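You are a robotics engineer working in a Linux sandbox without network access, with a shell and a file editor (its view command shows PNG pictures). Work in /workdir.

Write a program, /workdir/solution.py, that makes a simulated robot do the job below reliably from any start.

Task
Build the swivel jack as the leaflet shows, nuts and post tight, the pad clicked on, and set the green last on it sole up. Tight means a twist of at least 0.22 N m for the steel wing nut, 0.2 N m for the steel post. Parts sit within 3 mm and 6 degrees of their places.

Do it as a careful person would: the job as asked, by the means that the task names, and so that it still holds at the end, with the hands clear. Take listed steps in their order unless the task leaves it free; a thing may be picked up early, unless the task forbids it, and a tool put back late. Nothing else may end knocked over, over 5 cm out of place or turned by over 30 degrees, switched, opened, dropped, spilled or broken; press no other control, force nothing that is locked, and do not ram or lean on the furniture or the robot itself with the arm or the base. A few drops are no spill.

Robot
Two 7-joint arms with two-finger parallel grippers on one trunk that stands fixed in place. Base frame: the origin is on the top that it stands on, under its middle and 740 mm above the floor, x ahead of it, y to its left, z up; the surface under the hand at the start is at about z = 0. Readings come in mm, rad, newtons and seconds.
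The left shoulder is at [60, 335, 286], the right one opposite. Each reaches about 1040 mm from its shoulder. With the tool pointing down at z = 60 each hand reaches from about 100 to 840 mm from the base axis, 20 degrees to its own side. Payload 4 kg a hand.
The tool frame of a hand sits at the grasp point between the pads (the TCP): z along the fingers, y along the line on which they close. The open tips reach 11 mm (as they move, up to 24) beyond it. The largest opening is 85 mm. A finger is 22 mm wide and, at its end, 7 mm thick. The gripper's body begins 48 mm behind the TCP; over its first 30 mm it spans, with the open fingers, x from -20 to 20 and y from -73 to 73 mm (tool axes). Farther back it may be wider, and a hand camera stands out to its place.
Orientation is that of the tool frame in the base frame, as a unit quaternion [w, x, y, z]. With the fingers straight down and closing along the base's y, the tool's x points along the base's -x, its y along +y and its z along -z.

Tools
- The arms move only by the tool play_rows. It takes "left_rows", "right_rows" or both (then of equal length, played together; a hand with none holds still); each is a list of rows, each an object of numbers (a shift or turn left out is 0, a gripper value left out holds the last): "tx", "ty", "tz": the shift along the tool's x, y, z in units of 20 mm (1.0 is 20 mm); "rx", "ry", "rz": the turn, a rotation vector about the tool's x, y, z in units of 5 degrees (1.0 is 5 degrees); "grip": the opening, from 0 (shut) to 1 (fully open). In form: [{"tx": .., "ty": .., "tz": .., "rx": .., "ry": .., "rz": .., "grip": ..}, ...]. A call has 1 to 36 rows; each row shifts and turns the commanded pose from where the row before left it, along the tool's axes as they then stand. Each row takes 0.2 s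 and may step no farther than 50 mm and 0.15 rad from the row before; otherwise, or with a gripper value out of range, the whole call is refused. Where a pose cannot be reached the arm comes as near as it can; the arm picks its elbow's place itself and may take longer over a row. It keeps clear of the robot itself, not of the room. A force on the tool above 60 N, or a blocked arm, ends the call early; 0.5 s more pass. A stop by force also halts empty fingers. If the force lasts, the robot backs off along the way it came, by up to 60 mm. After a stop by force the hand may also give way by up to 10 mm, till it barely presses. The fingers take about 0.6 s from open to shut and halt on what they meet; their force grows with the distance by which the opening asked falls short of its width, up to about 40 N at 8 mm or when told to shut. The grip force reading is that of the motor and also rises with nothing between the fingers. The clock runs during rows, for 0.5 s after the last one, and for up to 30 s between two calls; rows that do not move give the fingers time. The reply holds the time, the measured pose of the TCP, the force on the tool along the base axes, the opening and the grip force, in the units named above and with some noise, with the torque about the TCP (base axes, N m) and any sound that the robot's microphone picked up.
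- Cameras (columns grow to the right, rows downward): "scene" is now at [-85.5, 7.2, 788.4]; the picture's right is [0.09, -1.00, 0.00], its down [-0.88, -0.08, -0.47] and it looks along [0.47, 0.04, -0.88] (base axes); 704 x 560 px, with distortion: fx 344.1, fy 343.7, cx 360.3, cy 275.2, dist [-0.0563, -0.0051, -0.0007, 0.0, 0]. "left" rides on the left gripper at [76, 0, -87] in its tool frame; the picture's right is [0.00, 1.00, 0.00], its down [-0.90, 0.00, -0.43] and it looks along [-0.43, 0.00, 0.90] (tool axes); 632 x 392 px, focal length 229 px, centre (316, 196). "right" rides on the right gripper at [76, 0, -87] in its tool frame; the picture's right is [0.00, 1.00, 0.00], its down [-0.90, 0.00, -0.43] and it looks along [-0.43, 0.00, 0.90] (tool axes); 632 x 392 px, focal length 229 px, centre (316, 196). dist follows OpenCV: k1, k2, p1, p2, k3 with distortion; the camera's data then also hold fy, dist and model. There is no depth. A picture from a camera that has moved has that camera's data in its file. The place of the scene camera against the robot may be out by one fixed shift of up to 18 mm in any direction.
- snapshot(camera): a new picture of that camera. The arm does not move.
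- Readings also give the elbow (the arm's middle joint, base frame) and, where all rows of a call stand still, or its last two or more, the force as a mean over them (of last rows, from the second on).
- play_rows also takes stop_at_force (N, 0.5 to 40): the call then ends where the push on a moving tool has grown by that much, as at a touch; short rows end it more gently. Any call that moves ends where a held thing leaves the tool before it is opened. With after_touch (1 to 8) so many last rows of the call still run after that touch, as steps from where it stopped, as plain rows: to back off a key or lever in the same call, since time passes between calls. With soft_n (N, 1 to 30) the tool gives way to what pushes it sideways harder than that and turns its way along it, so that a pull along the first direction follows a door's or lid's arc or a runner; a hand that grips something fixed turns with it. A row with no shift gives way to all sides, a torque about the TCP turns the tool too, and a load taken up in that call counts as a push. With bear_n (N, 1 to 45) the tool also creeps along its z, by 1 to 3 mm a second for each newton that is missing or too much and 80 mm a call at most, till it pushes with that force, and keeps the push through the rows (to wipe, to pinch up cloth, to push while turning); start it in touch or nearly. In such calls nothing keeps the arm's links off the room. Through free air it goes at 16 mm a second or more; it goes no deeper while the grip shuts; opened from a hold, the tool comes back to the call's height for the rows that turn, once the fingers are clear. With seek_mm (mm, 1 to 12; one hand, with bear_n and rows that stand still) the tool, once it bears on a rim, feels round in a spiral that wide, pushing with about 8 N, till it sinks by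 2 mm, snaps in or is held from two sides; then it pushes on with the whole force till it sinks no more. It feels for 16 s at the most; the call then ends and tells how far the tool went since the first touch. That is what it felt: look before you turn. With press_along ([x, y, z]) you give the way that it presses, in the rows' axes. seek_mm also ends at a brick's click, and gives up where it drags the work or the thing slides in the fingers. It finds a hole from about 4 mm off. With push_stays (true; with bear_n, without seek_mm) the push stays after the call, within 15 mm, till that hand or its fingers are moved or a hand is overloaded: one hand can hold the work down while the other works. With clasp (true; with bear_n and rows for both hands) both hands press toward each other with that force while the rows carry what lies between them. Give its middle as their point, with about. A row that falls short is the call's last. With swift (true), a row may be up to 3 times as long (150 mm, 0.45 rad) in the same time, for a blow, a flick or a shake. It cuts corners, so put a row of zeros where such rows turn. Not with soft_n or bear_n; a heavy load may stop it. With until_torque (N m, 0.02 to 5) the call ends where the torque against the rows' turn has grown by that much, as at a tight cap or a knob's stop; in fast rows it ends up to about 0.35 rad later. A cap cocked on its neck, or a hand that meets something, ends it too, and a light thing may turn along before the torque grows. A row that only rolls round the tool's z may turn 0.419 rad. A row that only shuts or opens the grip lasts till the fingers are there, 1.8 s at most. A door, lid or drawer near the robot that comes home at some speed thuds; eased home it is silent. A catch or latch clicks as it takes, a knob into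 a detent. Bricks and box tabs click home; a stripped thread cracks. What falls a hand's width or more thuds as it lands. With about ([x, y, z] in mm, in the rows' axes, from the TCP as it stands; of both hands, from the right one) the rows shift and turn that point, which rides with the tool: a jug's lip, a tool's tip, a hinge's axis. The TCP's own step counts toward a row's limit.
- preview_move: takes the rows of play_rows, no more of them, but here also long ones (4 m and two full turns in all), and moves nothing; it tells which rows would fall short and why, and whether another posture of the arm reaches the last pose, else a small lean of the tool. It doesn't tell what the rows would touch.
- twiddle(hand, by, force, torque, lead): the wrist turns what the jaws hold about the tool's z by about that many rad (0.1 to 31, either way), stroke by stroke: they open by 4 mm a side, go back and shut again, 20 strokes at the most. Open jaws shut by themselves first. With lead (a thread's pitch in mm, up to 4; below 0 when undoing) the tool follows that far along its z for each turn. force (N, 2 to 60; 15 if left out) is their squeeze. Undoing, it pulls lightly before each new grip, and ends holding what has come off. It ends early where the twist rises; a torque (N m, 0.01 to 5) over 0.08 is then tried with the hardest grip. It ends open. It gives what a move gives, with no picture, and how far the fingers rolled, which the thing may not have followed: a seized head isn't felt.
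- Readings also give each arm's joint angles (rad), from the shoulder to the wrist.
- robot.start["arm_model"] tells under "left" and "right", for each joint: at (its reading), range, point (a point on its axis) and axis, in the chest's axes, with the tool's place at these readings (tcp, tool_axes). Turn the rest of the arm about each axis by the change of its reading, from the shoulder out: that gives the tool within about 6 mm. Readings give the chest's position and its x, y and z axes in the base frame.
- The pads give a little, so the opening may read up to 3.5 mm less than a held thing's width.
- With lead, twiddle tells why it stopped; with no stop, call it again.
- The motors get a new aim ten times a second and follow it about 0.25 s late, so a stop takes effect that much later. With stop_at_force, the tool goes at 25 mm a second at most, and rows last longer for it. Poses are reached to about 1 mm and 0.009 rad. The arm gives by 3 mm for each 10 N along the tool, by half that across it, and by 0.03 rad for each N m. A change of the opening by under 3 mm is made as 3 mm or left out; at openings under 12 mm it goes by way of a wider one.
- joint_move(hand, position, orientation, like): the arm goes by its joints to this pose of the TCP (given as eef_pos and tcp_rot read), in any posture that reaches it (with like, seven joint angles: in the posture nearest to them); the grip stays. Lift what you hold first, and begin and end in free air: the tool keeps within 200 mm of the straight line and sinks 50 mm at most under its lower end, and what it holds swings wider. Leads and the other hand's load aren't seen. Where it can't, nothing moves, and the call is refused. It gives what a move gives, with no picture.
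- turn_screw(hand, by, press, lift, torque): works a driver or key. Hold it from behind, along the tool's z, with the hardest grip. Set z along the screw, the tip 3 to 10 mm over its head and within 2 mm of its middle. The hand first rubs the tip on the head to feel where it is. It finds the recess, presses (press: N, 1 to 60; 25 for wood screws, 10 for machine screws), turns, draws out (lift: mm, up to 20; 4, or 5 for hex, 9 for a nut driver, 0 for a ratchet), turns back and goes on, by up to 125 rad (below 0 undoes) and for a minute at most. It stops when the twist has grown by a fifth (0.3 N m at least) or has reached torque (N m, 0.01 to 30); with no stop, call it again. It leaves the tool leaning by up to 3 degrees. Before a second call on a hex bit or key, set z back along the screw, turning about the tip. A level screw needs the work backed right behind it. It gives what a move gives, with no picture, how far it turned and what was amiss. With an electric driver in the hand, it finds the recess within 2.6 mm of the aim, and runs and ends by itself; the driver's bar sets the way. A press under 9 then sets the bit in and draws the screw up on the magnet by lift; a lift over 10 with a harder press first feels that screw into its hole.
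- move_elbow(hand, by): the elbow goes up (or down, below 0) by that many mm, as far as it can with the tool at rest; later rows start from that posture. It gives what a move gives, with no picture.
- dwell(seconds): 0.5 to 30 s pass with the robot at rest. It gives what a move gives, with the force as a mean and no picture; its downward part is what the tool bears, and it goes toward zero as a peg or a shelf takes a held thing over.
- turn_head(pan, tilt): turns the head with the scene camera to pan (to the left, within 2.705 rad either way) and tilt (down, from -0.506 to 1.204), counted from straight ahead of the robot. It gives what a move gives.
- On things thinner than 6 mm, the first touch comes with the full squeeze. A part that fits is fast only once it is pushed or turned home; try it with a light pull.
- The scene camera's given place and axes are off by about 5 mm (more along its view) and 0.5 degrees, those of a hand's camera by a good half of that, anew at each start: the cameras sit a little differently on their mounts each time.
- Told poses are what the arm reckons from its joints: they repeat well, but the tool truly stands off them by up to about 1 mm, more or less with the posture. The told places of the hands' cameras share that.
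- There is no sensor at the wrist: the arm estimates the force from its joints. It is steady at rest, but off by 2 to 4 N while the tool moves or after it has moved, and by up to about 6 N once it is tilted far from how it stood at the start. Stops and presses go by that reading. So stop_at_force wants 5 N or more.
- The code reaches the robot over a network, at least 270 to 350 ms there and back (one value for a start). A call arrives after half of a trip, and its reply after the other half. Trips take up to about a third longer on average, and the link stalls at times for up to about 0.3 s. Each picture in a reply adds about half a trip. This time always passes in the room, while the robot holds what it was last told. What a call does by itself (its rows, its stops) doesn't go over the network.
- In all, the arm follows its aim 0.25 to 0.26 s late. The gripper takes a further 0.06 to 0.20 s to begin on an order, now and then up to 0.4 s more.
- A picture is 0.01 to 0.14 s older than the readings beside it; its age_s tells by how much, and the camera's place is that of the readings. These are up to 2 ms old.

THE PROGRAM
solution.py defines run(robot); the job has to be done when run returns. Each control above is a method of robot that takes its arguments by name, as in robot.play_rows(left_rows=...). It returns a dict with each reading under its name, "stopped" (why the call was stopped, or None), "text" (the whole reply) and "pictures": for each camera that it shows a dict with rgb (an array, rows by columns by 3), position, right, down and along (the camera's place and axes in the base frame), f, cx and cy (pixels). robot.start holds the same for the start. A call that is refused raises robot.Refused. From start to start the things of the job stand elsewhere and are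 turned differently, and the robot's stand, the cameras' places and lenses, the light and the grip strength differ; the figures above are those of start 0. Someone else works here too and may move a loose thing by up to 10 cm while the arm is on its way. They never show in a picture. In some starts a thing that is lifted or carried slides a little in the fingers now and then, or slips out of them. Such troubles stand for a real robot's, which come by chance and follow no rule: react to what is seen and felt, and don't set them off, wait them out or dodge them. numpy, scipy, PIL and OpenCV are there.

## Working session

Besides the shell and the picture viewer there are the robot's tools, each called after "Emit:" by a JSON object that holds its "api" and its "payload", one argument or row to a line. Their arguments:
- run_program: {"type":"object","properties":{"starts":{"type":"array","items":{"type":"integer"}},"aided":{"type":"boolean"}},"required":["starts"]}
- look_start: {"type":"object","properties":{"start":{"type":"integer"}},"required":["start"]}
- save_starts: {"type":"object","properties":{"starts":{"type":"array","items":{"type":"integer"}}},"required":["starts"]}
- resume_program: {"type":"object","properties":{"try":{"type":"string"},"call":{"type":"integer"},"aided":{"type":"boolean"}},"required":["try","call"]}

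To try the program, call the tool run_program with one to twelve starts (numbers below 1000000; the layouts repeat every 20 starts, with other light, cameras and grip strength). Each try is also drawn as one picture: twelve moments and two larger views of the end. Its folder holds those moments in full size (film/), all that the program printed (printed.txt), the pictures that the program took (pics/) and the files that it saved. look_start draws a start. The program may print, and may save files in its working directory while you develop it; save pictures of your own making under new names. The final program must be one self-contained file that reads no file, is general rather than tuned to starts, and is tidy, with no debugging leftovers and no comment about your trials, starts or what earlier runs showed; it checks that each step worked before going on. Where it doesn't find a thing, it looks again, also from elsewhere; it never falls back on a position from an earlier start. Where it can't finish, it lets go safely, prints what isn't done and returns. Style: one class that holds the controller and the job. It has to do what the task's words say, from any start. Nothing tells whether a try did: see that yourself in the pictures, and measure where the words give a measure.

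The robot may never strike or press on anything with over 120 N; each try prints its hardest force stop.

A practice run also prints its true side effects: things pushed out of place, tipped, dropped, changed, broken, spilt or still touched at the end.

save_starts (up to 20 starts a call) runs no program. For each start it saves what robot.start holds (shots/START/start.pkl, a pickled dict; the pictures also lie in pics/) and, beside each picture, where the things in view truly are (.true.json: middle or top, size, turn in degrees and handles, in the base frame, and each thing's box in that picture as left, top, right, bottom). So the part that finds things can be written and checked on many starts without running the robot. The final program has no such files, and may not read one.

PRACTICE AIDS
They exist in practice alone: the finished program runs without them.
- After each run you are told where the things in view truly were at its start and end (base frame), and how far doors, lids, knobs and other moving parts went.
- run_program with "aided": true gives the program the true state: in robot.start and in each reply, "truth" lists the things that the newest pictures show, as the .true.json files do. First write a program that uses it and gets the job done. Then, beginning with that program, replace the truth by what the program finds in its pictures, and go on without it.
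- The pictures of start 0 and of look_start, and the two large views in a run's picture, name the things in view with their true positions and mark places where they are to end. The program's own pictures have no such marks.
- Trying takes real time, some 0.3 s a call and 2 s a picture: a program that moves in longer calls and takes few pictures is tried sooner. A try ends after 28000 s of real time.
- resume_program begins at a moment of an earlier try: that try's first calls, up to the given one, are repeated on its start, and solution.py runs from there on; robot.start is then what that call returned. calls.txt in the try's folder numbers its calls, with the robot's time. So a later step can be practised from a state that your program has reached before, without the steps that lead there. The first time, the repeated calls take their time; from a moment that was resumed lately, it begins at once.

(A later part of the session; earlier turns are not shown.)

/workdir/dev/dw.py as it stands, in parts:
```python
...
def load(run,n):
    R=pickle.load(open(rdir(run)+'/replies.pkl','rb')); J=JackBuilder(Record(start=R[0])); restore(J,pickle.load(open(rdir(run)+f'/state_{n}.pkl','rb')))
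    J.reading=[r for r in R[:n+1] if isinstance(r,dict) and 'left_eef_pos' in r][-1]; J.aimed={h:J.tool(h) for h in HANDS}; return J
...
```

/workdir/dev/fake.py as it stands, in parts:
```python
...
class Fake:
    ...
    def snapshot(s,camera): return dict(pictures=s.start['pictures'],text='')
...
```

View /workdir/runs/052_start265/film/06_571s.png

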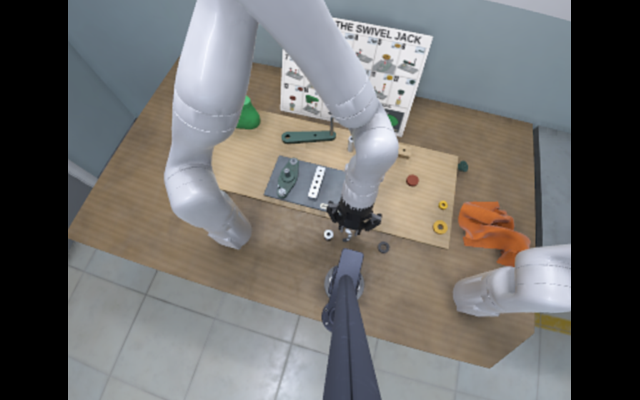

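```bash
cd /workdir; sed -n 560,702p src/i_put.py; for d in runs/052_*; do echo "${d##*/} $(awk '{c=substr($4,1,2); if($4=="preview_move")c="v"; else if($4=="play_rows")c="."; else if($4=="snapshot")c="S"; else if($4=="twiddle")c="T"; else c="j"; s=s c} END{n=0; while(match(s,/(v\.S){3,}/)){printf "%d(x%d) ", n+RSTART, RLENGTH/3; n+=RSTART+RLENGTH-1; s=substr(s,RSTART+RLENGTH)}}' $d/calls.txt)"; done; head -3 runs/052_start269/calls.txt; grep -vE "s (preview_move|play_rows|snapshot|joint_move|move_elbow)$" runs/052_*/calls.txt | head
```

```text
        """Ways to close the fingers on the thing's body just anyhow, as (cost, hand, the tool's pose, width)."""
        points, body = apply(thing.T, thing.shape.skin), apply(thing.T, thing.shape.solids[0].corners.mean(0))
        for yaw, lean, aside in product(range(0, 360, 15), (0, 12, -12, 28, -28), (0, 7, -7)):
            T = shifted(pointing_down(yaw, lean), body) @ pose((aside, 0, -17))
            local = apply(inverse(T), points)
            sides = np.percentile(local[np.abs(local[:, 0]) < 13, 1], (0, 100))
            T, width = T @ pose((0, sides.mean(), 0)), np.ptp(sides)
            if width < FULLY_OPEN - 10:
                tips = apply(T, box((-11, 11), (-width / 2 - 12, 0, width / 2 + 12), (finger_tip(0.7 * width),)))
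                lift = (self.floor_under(thing.shape, tips, 1) + 0.5 - tips[:, 2]).max()
                depth = body[2] + 3.5 - apply(T, (-aside, 0, finger_tip(width)))[2] - lift
                for hand in HANDS if depth > 1 else ():
                    at = shifted(T, lift * UP)
                    cost = width / 6 + 20 / depth + abs(lean) / 20 + abs(aside) / 8 + overwound(hand, at)
                    cost += strain_at(hand, at, shifted(at, 60 * UP)) + 2 * self.wariness(hand, at)
                    yield cost, hand, at, width

    def shift(self, thing):
        """Takes a thing that no proper grip serves from whichever side has room, and lays it on a free spot."""
        options = ((hand, at, width) for cost, hand, at, width in sorted(self.pinches(thing), key=lambda way: way[0])
                   if cost < np.inf and self.fits_at(hand, at, width + 10, self.obstacles()))
        for hand, at, width in islice(options, 8):
            self.make_way(hand)
            self.shun(hand, at)
            if self.travel(hand, self.hover(hand, at, 50), [at], width + 10):
                self.descend(hand, at, width + 10)
                self.set_opening(hand, 0)
                if self.width(hand) > 2.5:
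                    self.note_held(hand, thing, inverse(self.tool(hand)) @ thing.T, self.look(hand))
                else:
                    self.empty.append(apply(thing.T, thing.shape.middle))
                self.lift(hand, 40)
                self.put_down(hand)
                return
        self.draw_out(thing)

    def touches(self, thing):
        """Ways to draw the thing aside under the shut fingertips, as (cost, hand, the tool's pose, the direction)."""
        points, others = apply(thing.T, thing.shape.skin), self.obstacles(thing)
        top = np.r_[apply(thing.T, thing.shape.middle)[:2], points[:, 2].max()]
        for way in heading(self.bed.T[:3, 0]) + np.arange(0, 360, 45):
            ahead, aside = spin(way)[:3, :2].T
            if any(clearance(thing.shape, shifted(thing.T, far * ahead + 3 * UP), others, 1) < -1.5
                   for far in (10, 20, 35)):
                continue
            for yaw, lean, share in product(range(0, 360, 90), (0, 20, 40, 55), (-0.5, 0.1, 0.75)):
                T = pose(turn=lean * aside) @ pointing_down(way + yaw)
                tips = apply(T, box((-11, 11), (-7, 7), (finger_tip(0),)))
                edge = tips[np.argsort(tips @ (UP + ahead / 10))[:2]].mean(0)
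                at = shifted(T, top + share * ((points - top) @ ahead).max() * ahead - edge)
                for hand in HANDS:
                    cost = 2 * share + lean / 20 + overwound(hand, at) + 2 * self.wariness(hand, at)
                    yield cost + strain_at(hand, at, shifted(at, 60 * UP)), hand, at, ahead

    def draw_out(self, thing):
        """Bears on a thing that lies in a corner and slides it toward the open."""
        options = ((hand, at, ahead) for cost, hand, at, ahead in sorted(self.touches(thing), key=lambda way: way[0])
                   if cost < np.inf and all(self.fits_at(hand, shifted(at, far * ahead), 0, self.obstacles(thing))
                                            for far in (0, 12, 24, 35)))
        felt = False
        for hand, at, ahead in islice(options, 8):
            self.make_way(hand)
            self.shun(hand, at)
            if self.travel(hand, self.hover(hand, at, 50), [at, shifted(at, 35 * ahead)], 0):
                self.descend(hand, at, 0)
                self.press(hand, 8)
                if self.height_over(hand, at) > -0.6 * np.ptp(apply(thing.T, thing.shape.corners)[:, 2]):
                    self.press(hand, 8, 35 * ahead)
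                    felt = True
                self.rise(hand, 70, 10)
                break
        if not felt:
            self.empty.append(apply(thing.T, thing.shape.middle))

    # ------------------------------------------------------------ places

    def place(self, seats, **more):
        """Where a part can go, and how it is put there.

        keyed: the turn between seats that are alike; 0 if any turn will do.
        entry, drop, nearly: the heights over its seat at which it first touches, is let go, and counts as down.
        slant, sweep: how far the tool may lean, and must be able to roll.
        fine: it has to be measured from two sides.
        """
        usual = dict(on=None, keyed=0, entry=0, drop=0, nearly=4.5, slant=51, sweep=0, fine=False, tries=3,
                     sight=self.sight, fix=self.slide_in, finish=self.seated)
        return Record(seats=seats, **{**usual, **more})

    def place_on(self, base, x, y, z, entry, offset=np.eye(4), **more):
        """A place over a point of a built part, z above the bed's underside, reached `entry` below first touch."""
        def seats():
            return [pose((*apply(base.T, (x, y, 0))[:2], self.bed.T[2, 3] + z), self.bed.T[:3, :3]) @ offset]
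        return self.place(seats, on=base, entry=entry, **more)

    def thread_tip(self, base, *at):
        T = base.T @ pose(at)
        return Record(name="thread", shape=THREAD_TIP, T=T, on_bed=inverse(self.bed.T) @ T)

    def free_spots(self, thing):
        """A few spots on the board with room around them for the thing and a hand, and last its own."""
        shape, others, apart, needed = thing.shape, self.obstacles(thing)[2:], [], thing.shape.radius + 12
        spots = [apply(self.bed.T, (x, y, 0)) for x in range(-330, 331, 30) for y in range(-45, 166, 30)]
        spots = [(min(np.linalg.norm((apply(T, other.skin) - at)[:, :2], axis=1).min() for other, T in others), at)
                 for at in spots if np.allclose(self.floor_under(shape, at + turned((needed, 0))), BOARD_TOP, atol=2)]
        spots.sort(key=lambda pair: np.linalg.norm(pair[1][:2] - (380, 0)) / 12 - min(pair[0], shape.radius + 55))
        for room, spot in spots:
            if len(apart) < 4 and room > needed and all(np.linalg.norm(spot - other) > 80 for other in apart):
                apart.append(spot)
        return [*apart, apply(thing.T, shape.middle)]

    def leading_to(self, place, thing, poses):
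        """Those of the poses from which the thing could be taken to the place with little trouble."""
        actual, rated = thing.T, []
        for T in poses:
            thing.T = T
            rated += [(plan.cost, T) for plan in islice(self.plans(thing, place), 1)]
        thing.T = actual
        slack = 4 if thing.shape.edge_holds else 1.5  # a hand that lies low finds room at few of them
        return [T for cost, T in rated if cost < min(cost for cost, _ in rated) + slack]

    def resting_places(self, thing, place):
        """Places on the board from which the thing is easier to take: standing, about to tip upright, or lying."""
        shape, spots, now = thing.shape, self.free_spots(thing), self.aliases(thing)[0]
        hinge, fallen = spin(heading(-now[2, :3]) * bool(shape.period))[:3, 1], tilt_of(now) > 45

        def laid(turn, span, onward):
            poses = [self.settled(shape, pose(spot, (0, 0, yaw)) @ turn @ pose(-shape.middle))
                     for yaw in range(0, span, 45 if span * len(spots) > 900 else 30) for spot in spots]
            even = [T for T in poses
                    if np.ptp([self.floor_under(shape, apply(T, shape.skin), rim) for rim in (-5, 10)]) < 1]
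            return self.leading_to(onward, thing, even or poses)
        standing = laid(np.eye(4), shape.period or 1, place) if shape.leans else []
        for lean in shape.leans[:None if fallen else 1] if standing else ():
            seats = [self.settled(shape, T @ pose(turn=lean * hinge)) for T in standing]
            leaning = dict(drop=3, slant=67) if lean else {}
            place = self.place(seats.copy, keyed=shape.period, fix=self.set_down, **leaning)
            yield place
        if fallen:
            level = pose(turn=LYING) if tilt_of(now) > 150 else self.levelled(shape, now)
            seats = laid(spin(-heading(level[:3, 2])) @ pose(turn=level[:3, :3]), 360, place)
            if seats:
                yield self.place(seats.copy, keyed=360, drop=2, fix=self.set_down)

052_start261 3(x7) 27(x8) 109(x3) 169(x3) 276(x3) 447(x3) 514(x3) 605(x3) 662(x3) 
052_start263 3(x7) 27(x8) 93(x3) 120(x3) 141(x3) 174(x3) 249(x3) 282(x3) 501(x3) 570(x3) 664(x3) 716(x3) 
052_start265 3(x7) 27(x7) 125(x3) 178(x3) 272(x7) 297(x7) 344(x7) 367(x8) 412(x7) 435(x7) 476(x7) 499(x8) 534(x7) 557(x7) 606(x6) 631(x9) 676(x7) 700(x7) 
052_start267 3(x7) 27(x8) 97(x3) 124(x3) 172(x3) 291(x3) 496(x3) 562(x3) 656(x3) 707(x3) 
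052_start269 8(x7) 32(x8) 98(x3) 125(x3) 188(x3) 282(x3) 315(x3) 564(x3) 594(x3) 613(x3) 683(x3) 775(x3) 
052_start270 3(x7) 31(x8) 119(x3) 155(x7) 179(x7) 224(x3) 261(x3) 377(x3) 572(x3) 640(x3) 731(x3) 782(x3) 
052_start272 3(x7) 26(x8) 94(x3) 121(x3) 135(x4) 178(x3) 246(x3) 262(x3) 333(x3) 523(x3) 590(x3) 681(x3) 732(x3) 
052_start274 8(x7) 32(x7) 127(x3) 181(x3) 316(x3) 523(x3) 590(x3) 681(x3) 
052_start276 3(x5) 29(x7) 96(x3) 123(x3) 198(x3) 304(x3) 500(x3) 569(x3) 665(x3) 714(x3) 
052_start278 3(x3) 13(x4) 28(x8) 98(x3) 125(x3) 139(x3) 172(x3) 278(x3) 449(x3) 519(x3) 614(x3) 665(x3) 
1 0.5 s preview_move
2 7.2 s play_rows
3 9.4 s move_elbow
```

```bash
cd /workdir; cat > solution.py <<'E'
def run(robot):
    print(robot.start["text"][:700])
    for t in robot.snapshot(camera="scene").get("truth", []):
        if "nut" in str(t) or "collar" in str(t): print(str(t)[:200])
E
```

```text
(no output)
```

Emit:
{"api": "resume_program", "payload": {
  "try": "052_start265",
  "call": 258,
  "aided": true
}}

```text
start 265: the program ran to its end; ended at 575 s after 1 calls; force stops 0; side effects: none; picture: runs/053_start265/film.png
truly, at the start (base frame, mm): spindle foot middle [253.0, 358.0, 40.0], turned -90.0 degrees; steel washer middle [223.0, 535.0, 22.0], turned -90.0 degrees; steel washer middle [273.0, 535.0, 22.0], turned -90.0 degrees; index block middle [202.0, 483.0, 25.0], turned -77.0 degrees; brass bearing ring middle [223.0, -224.0, 16.0], turned -76.0 degrees; swivel arm middle [412.0, 219.0, 63.0], turned -71.0 degrees; black collar middle [128.0, -82.0, 4.0], turned -153.0 degrees; brass last pin middle [438.0, -27.0, 33.0], turned -90.0 degrees; red index pin middle [395.0, 27.0, 21.0], turned 122.0 degrees; long toe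 sleeve middle [407.0, 80.0, 41.0], turned -92.0 degrees; yellow spacer middle [292.0, -224.0, 17.0], turned -34.0 degrees; yellow spacer middle [251.0, -4.0, 17.0], turned 40.0 degrees; toe saddle middle [441.0, -272.0, 16.0], turned -171.0 degrees; green last middle [406.0, 499.0, 66.0], turned 100.0 degrees; steel wing nut middle [132.0, 22.0, 9.0], turned 178.0 degrees; steel wing nut middle [206.0, -60.0, 21.0], turned 149.0 degrees
truly, at the end (base frame, mm): spindle foot middle [252.0, 233.0, 52.0], turned -90.0 degrees; steel washer middle [303.0, 233.0, 36.0], turned -90.0 degrees; steel washer middle [198.0, 233.0, 36.0], turned -113.0 degrees; index block middle [251.0, 145.0, 37.0], turned -90.0 degrees; brass bearing ring middle [223.0, -224.0, 16.0], turned -76.0 degrees; swivel arm middle [412.0, 219.0, 63.0], turned -71.0 degrees; black collar middle [128.0, -82.0, 4.0], turned -153.0 degrees; brass last pin middle [438.0, -27.0, 33.0], turned -90.0 degrees; red index pin middle [394.0, 28.0, 21.0], turned 122.0 degrees; long toe sleeve middle [407.0, 80.0, 41.0], turned -92.0 degrees; yellow spacer middle [292.0, -224.0, 17.0], turned -34.0 degrees; yellow spacer middle [251.0, -4.0, 17.0], turned 40.0 degrees; toe saddle middle [440.0, -272.0, 16.0], turned -170.0 degrees; green last middle [406.0, 499.0, 66.0], turned 100.0 degrees; steel wing nut middle [70.0, -38.0, 7.0], turned 108.0 degrees; steel wing nut middle [198.0, 233.0, 48.0], turned -126.0 degrees
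time_s: 574.6
left_eef_pos: [136.4, 21.7, 26.7]
left_tcp_rot: [-0.001, 0.995, 0.0, -0.103]
left_wrist_force: [1.1, -0.1, 0.0]
left_moment: [0.24, 0.26, 0.11]
left_gripper_width: 30.9
left_grasp_force: 0.0
left_joint angles: [0.904, 0.649, -0.325, 2.206, 0.016, 0.394, -1.189]
left_elbow: [221.1, 135.1, 622.1]
right_eef_pos: [334.8, -638.7, 290.3]
right_tcp_rot: [0.002, 0.913, -0.408, 0.005]
right_wrist_force: [1.0, -0.9, -0.6]
right_moment: [0.14, 0.22, -0.05]
right_gripper_width: 85.3
right_grasp_force: 0.0
right_joint angles: [1.637, -0.335, 2.314, 1.627, 0.257, 1.283, -0.208]
right_elbow: [85.1, -462.0, 685.1]
left joints allow a turn about the tool's z of: [5.585, -2.967]
chest position: 
{'name': 'black collar', 'centre': [128.0, -82.0, 4.0], 'size': [32.0, 32.0, 8.0], 'yaw': -153.0, 'tilt': 0, 'foot_top_z': [0.0, 8.0]}
{'name': 'steel wing nut', 'centre': [70.0, -38.0, 7.0], 'size': [38.0, 17.0, 21.0], 'yaw': 108.0, 'tilt': 121, 'foot_top_z': [-6.0, 20.0]}
{'name': 'steel wing nut', 'centre': [198.0, 233.0, 48.0], 'size': [38.0, 17.0, 21.0], 'yaw': -126.0, 'tilt': 0, 'foot_top_z': [38.0, 59.0]}
```

```bash
cd /workdir; cp final_052.py solution.py; cmp solution.py runs/052_start261/solution.py && echo restored
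cat > /tmp/cs.py <<'E'
import sys,glob
from PIL import Image,ImageDraw
tiles=[]
for a in sys.argv[2:]:
    s,lo,hi=a.split(':')
    for f in sorted(glob.glob(f'runs/052_start{s}/pics/*.png')):
        n=int(f.split('/')[-1][:3])
        if int(lo)<=n<=int(hi):
            im=Image.open(f).convert('RGB').crop((196,90,436,300)).resize((192,168)); ImageDraw.Draw(im).text((2,2),s+' '+f.split('/')[-1][:5],fill='red'); tiles.append(im)
W=9; S=Image.new('RGB',(192*W,168*((len(tiles)+W-1)//W)))
for i,t in enumerate(tiles): S.paste(t,(192*(i%W),168*(i//W)))
S.save(sys.argv[1]); print(len(tiles))
E
python3 /tmp/cs.py view/a.png 270:135:195 270:245:285 272:165:195 278:170:195
```

```text
restored
27
```

View /workdir/view/a.png

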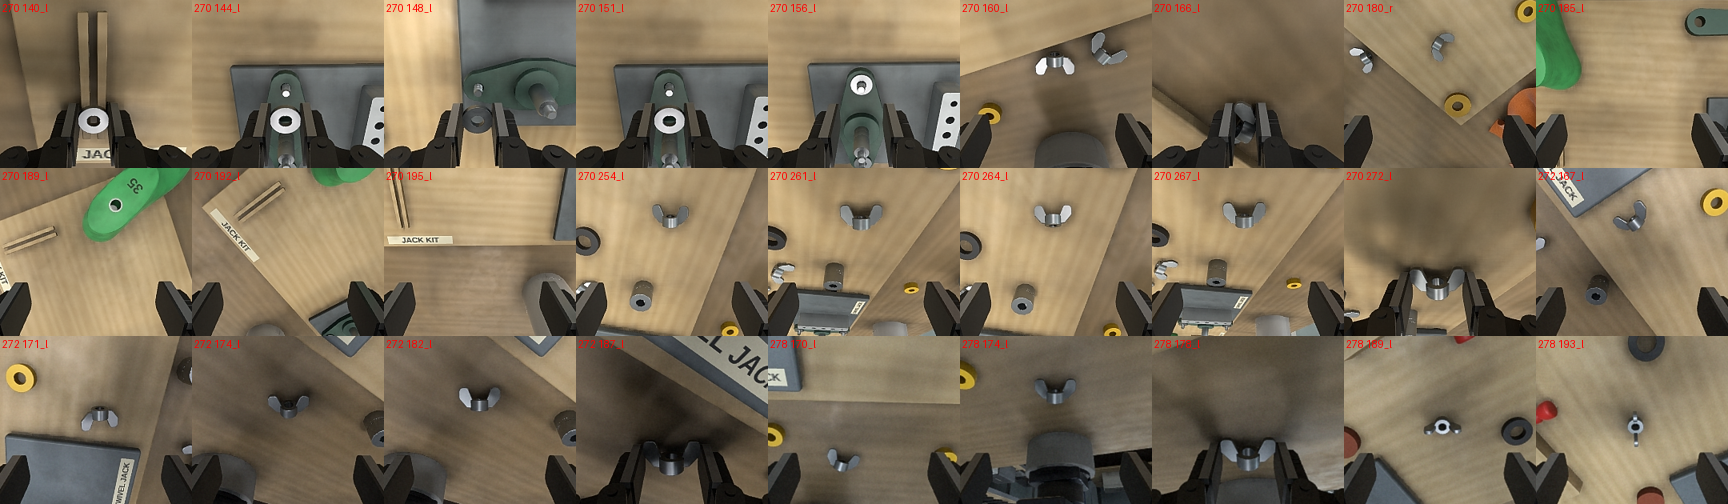

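```bash
cd /workdir; cat > /tmp/e.py <<'E'
import glob
from PIL import Image,ImageDraw
S=Image.new('RGB',(1600,900))
fs=[sorted(glob.glob(d+'/film/*.png'))[-1] for d in sorted(glob.glob('runs/052_*')) if '265' not in d]
for i,f in enumerate(fs):
    im=Image.open(f).convert('RGB').crop((170,40,490,280)).resize((400,300)); ImageDraw.Draw(im).text((3,3),f.split('/')[1],fill='red'); S.paste(im,(400*(i%4),300*(i//4)))
for i,f in enumerate(['05_410s','06_571s','11_1829s']):
    im=Image.open(f'runs/052_start265/film/{f}.png').convert('RGB').crop((300,200,420,290)).resize((400,300),Image.BICUBIC); ImageDraw.Draw(im).text((3,3),'265 '+f,fill='red'); S.paste(im,(400*(i+1),600))
S.save('view/ends.png')
E
python3 /tmp/e.py; python3 /tmp/cs.py view/a.png 269:440:800
```

```text
66
```

View /workdir/view/ends.png

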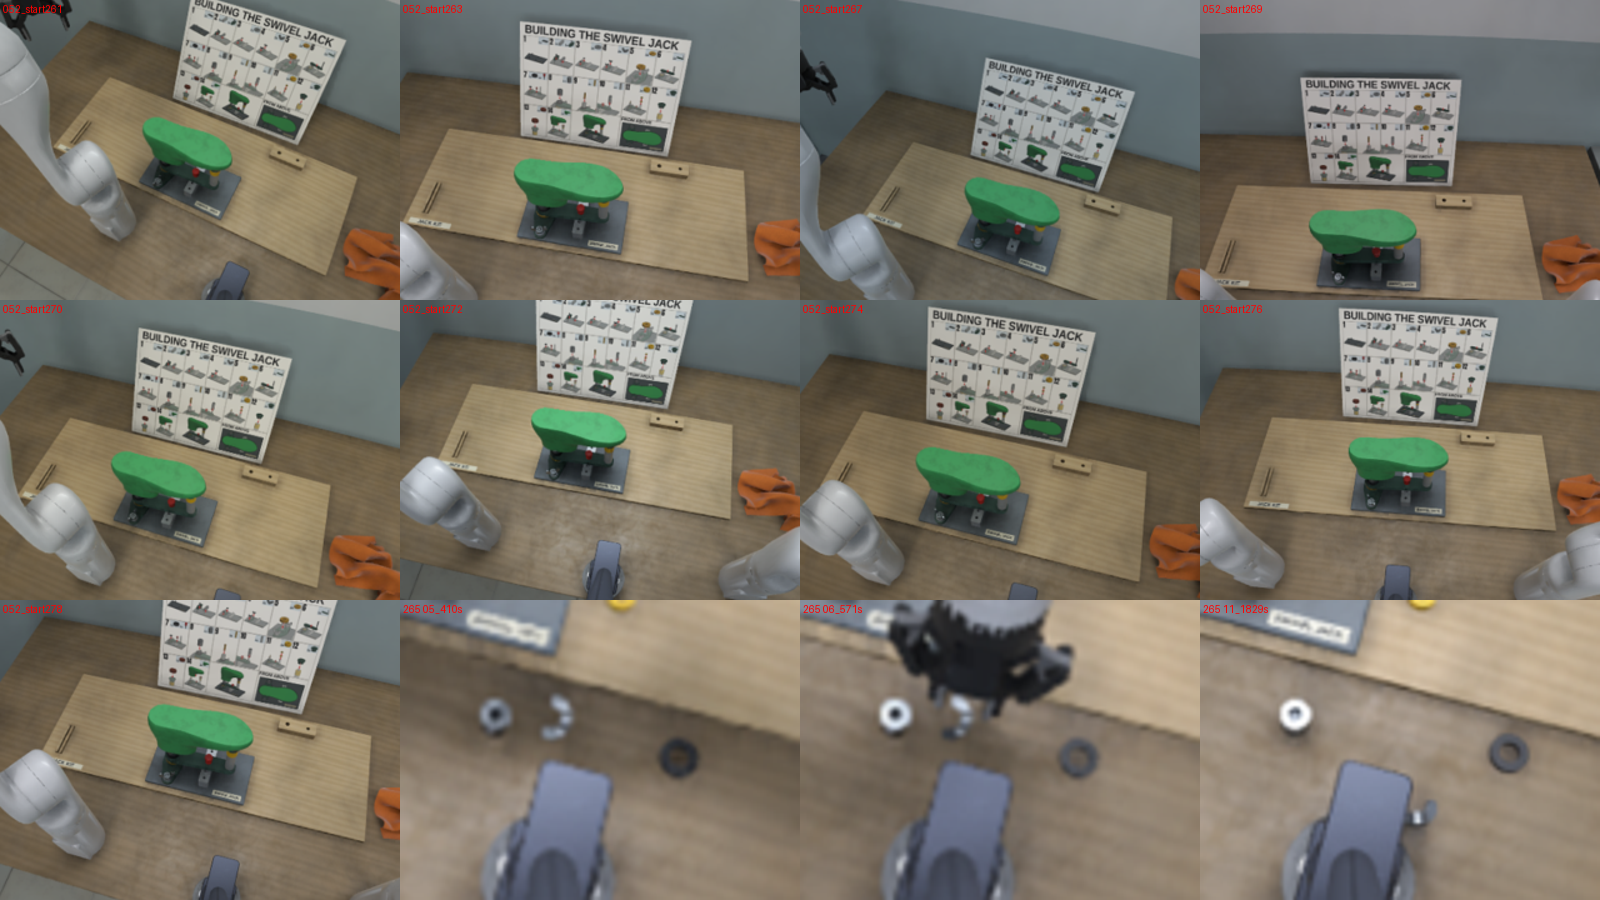

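View /workdir/view/a.png

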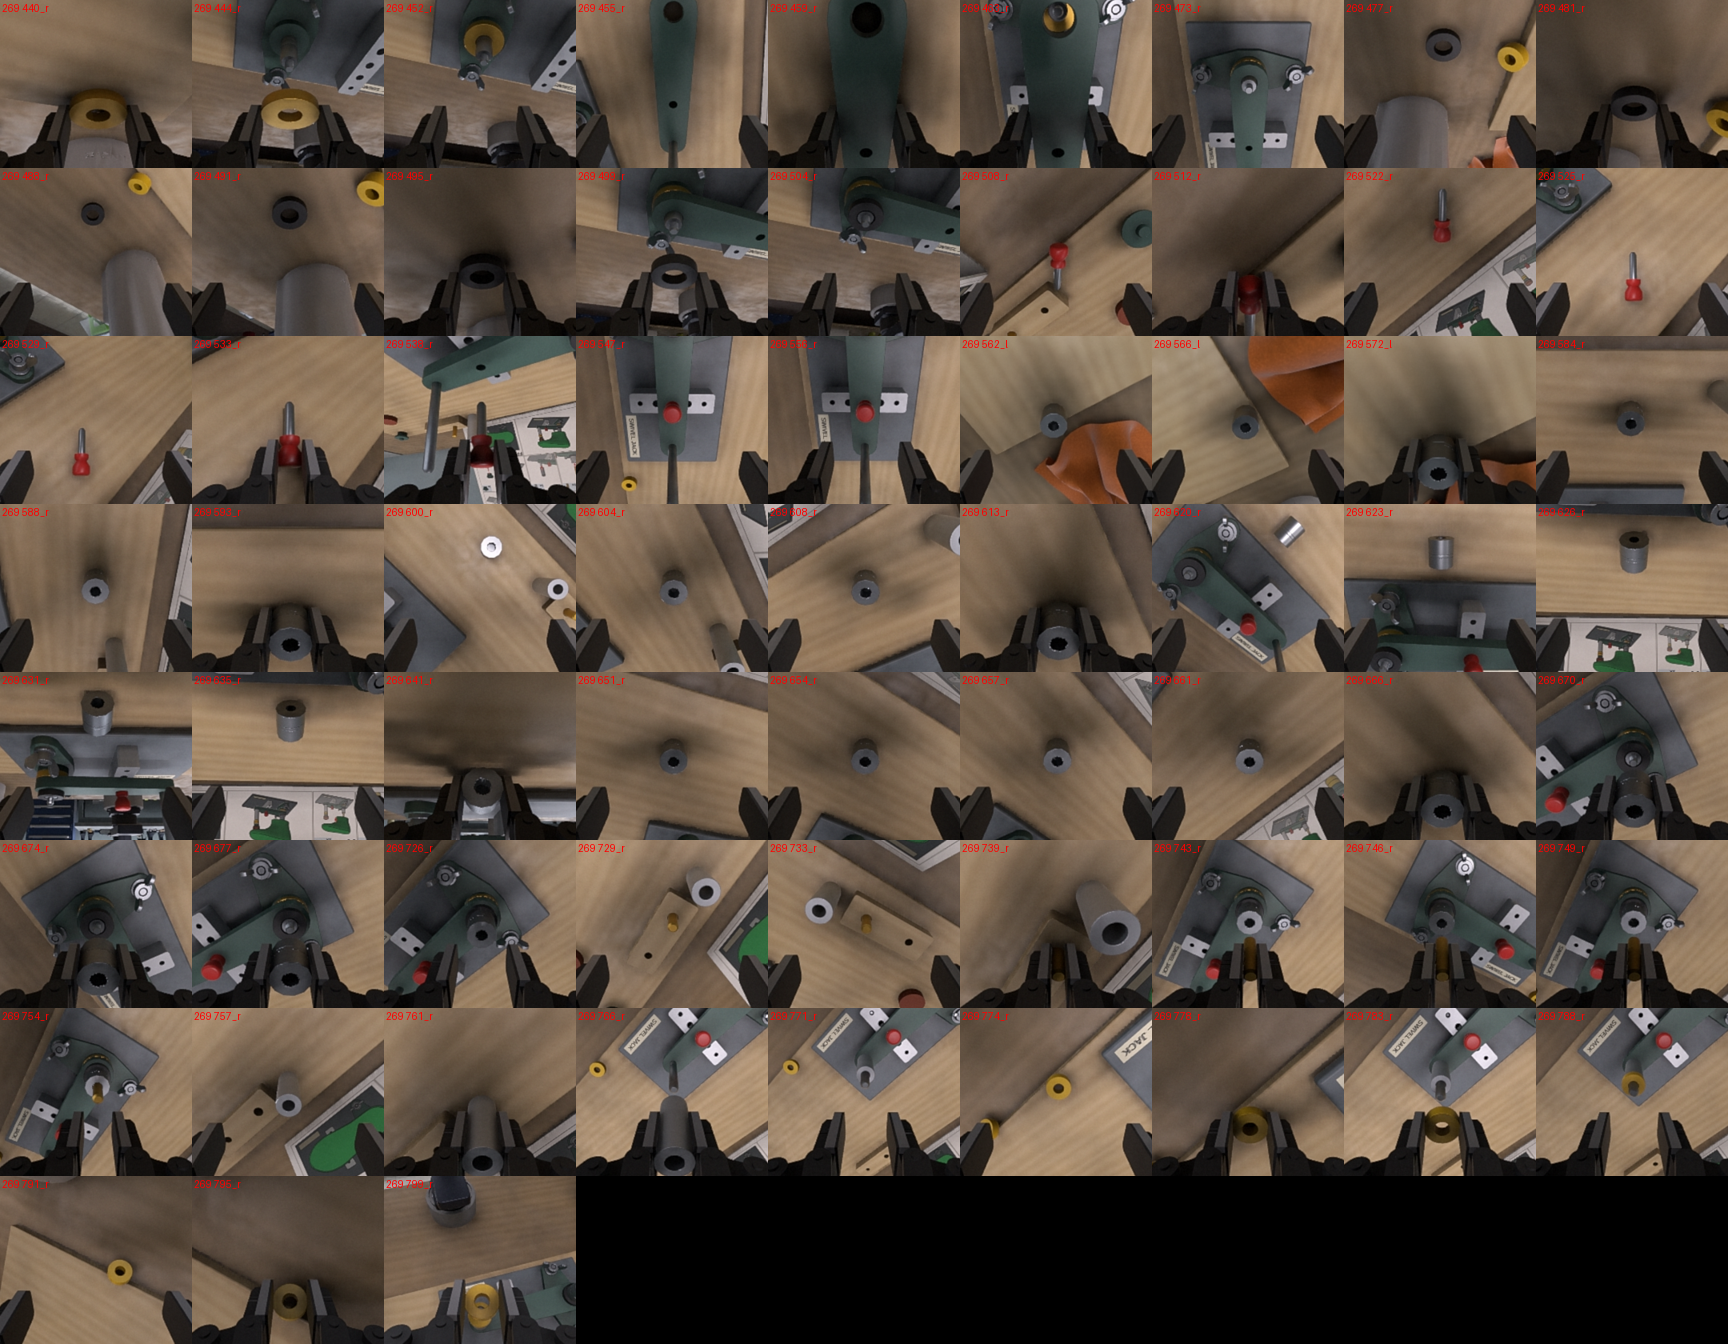

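```bash
cd /workdir; cat > /tmp/s.py <<'E'
import glob,json,numpy as np
from PIL import Image,ImageDraw
rows=[]
for d in sorted(glob.glob('runs/052_*')):
    if '265' in d: continue
    fs=sorted(glob.glob(d+'/pics/*.json')); hits=[]
    for i,f in enumerate(fs):
        n=int(f.split('/')[-1][:3])
        if n<62: continue
        c=json.load(open(f)); h=np.degrees(np.arctan2(c['right'][1],c['right'][0]))%90
        if c['position'][2]>222 and abs(h-45)<2 and c['along'][2]<-0.8: hits.append(n); rows.append((d[-3:],fs[i-1],f,fs[min(i+1,len(fs)-1)]))
    print(d[-3:],hits)
W=4; S=Image.new('RGB',(435*W,128*((len(rows)+W-1)//W)))
for k,(s,*ff) in enumerate(rows):
    for j,f in enumerate(ff):
        im=Image.open(f[:-5]+'.png').convert('RGB').crop((196,90,436,300)).resize((141,124)); ImageDraw.Draw(im).text((2,2),s+' '+f.split('/')[-1][:5],fill='red'); S.paste(im,(435*(k%W)+141*j,128*(k//W)))
S.save('view/a.png')
E
python3 /tmp/s.py; cmp solution.py runs/052_start261/solution.py && echo "solution.py is the tested file"; head -18 solution.py
```

```text
261 [721]
263 [455, 460, 499, 776]
267 [463, 469, 618, 621, 624, 629, 693, 698, 715, 718, 721, 734, 767]
269 [326, 600, 620, 726, 766, 771, 783, 788, 815, 820, 837, 840, 843, 855, 860]
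270 [180, 680, 843]
272 [299, 329, 509, 514, 793]
274 [312, 702, 707, 718, 723, 740, 743, 746, 758]
276 [554, 557, 560]
278 [649, 654, 670, 673, 676, 689, 723]
solution.py is the tested file
"""Builds the swivel jack of the leaflet and sets the green last on it, sole up.

Every part has a small solid model. The hand cameras find the parts by colour and measure them by
fitting the models' edges; grips are chosen by checking reach and clearance at both ends of a carry.
Lengths are in mm, angles in degrees, and poses are 4x4 matrices in the robot's base frame.
"""
import os
from functools import lru_cache
from itertools import chain, islice, product
from types import SimpleNamespace as Record

os.environ.setdefault("OPENBLAS_NUM_THREADS", "1")

import cv2
import numpy as np
from scipy.spatial import ConvexHull
from scipy.spatial.transform import Rotation
```

View /workdir/view/a.png

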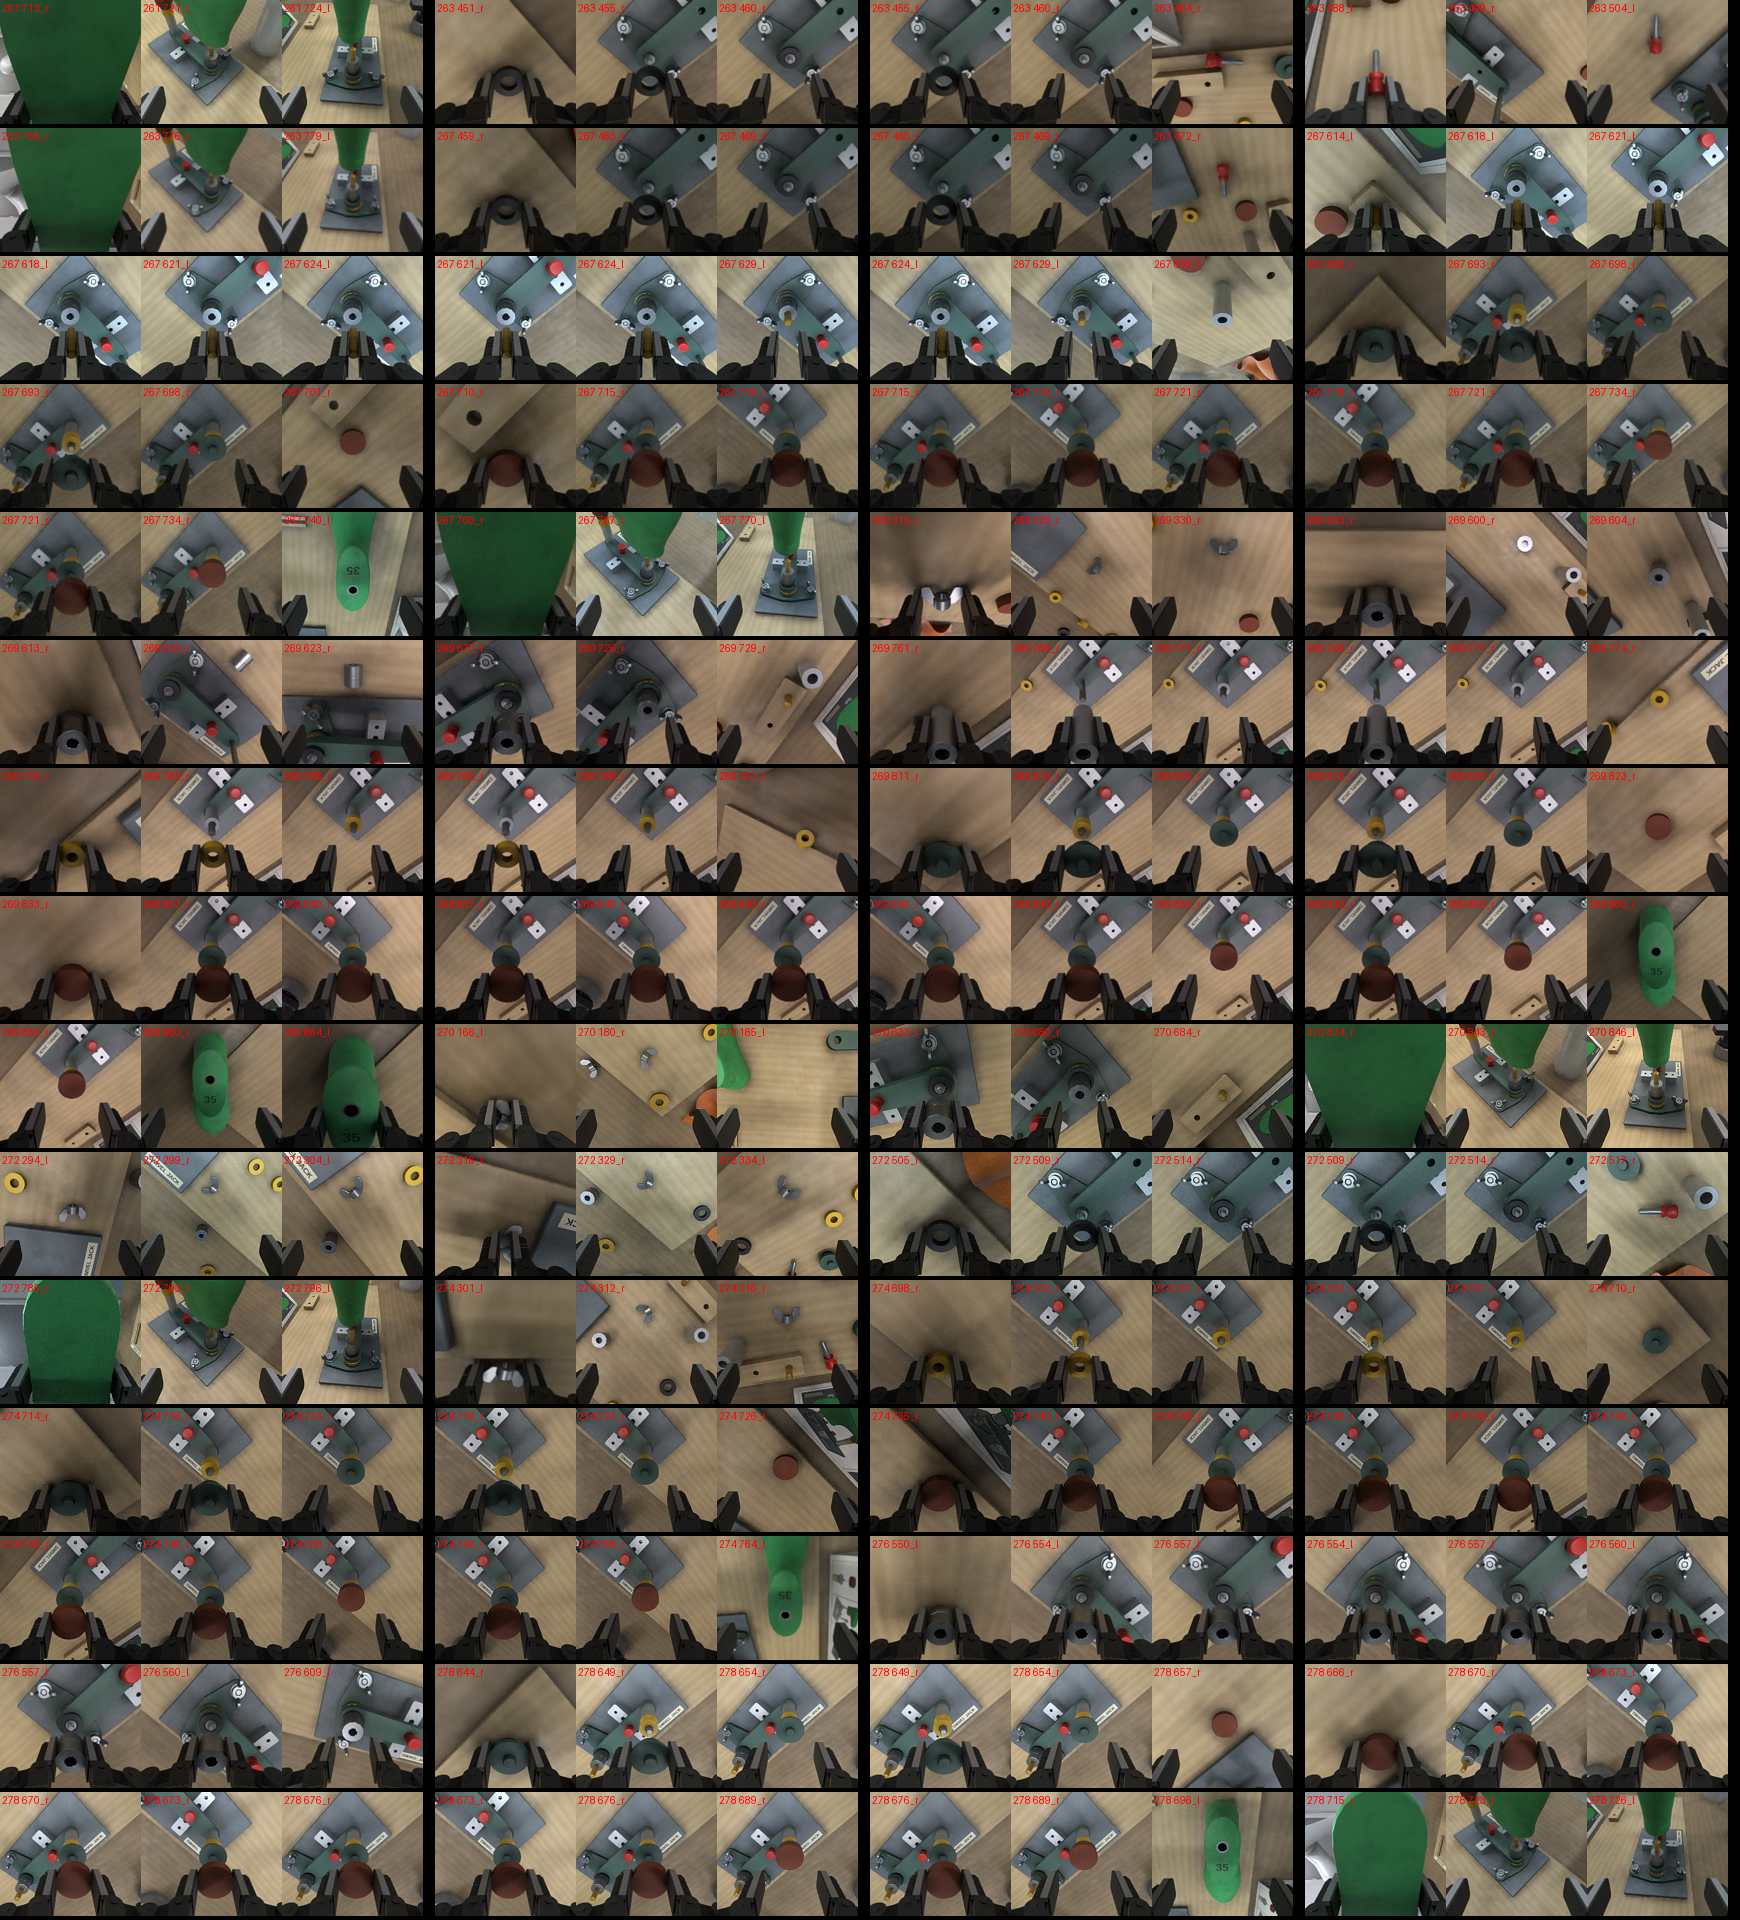

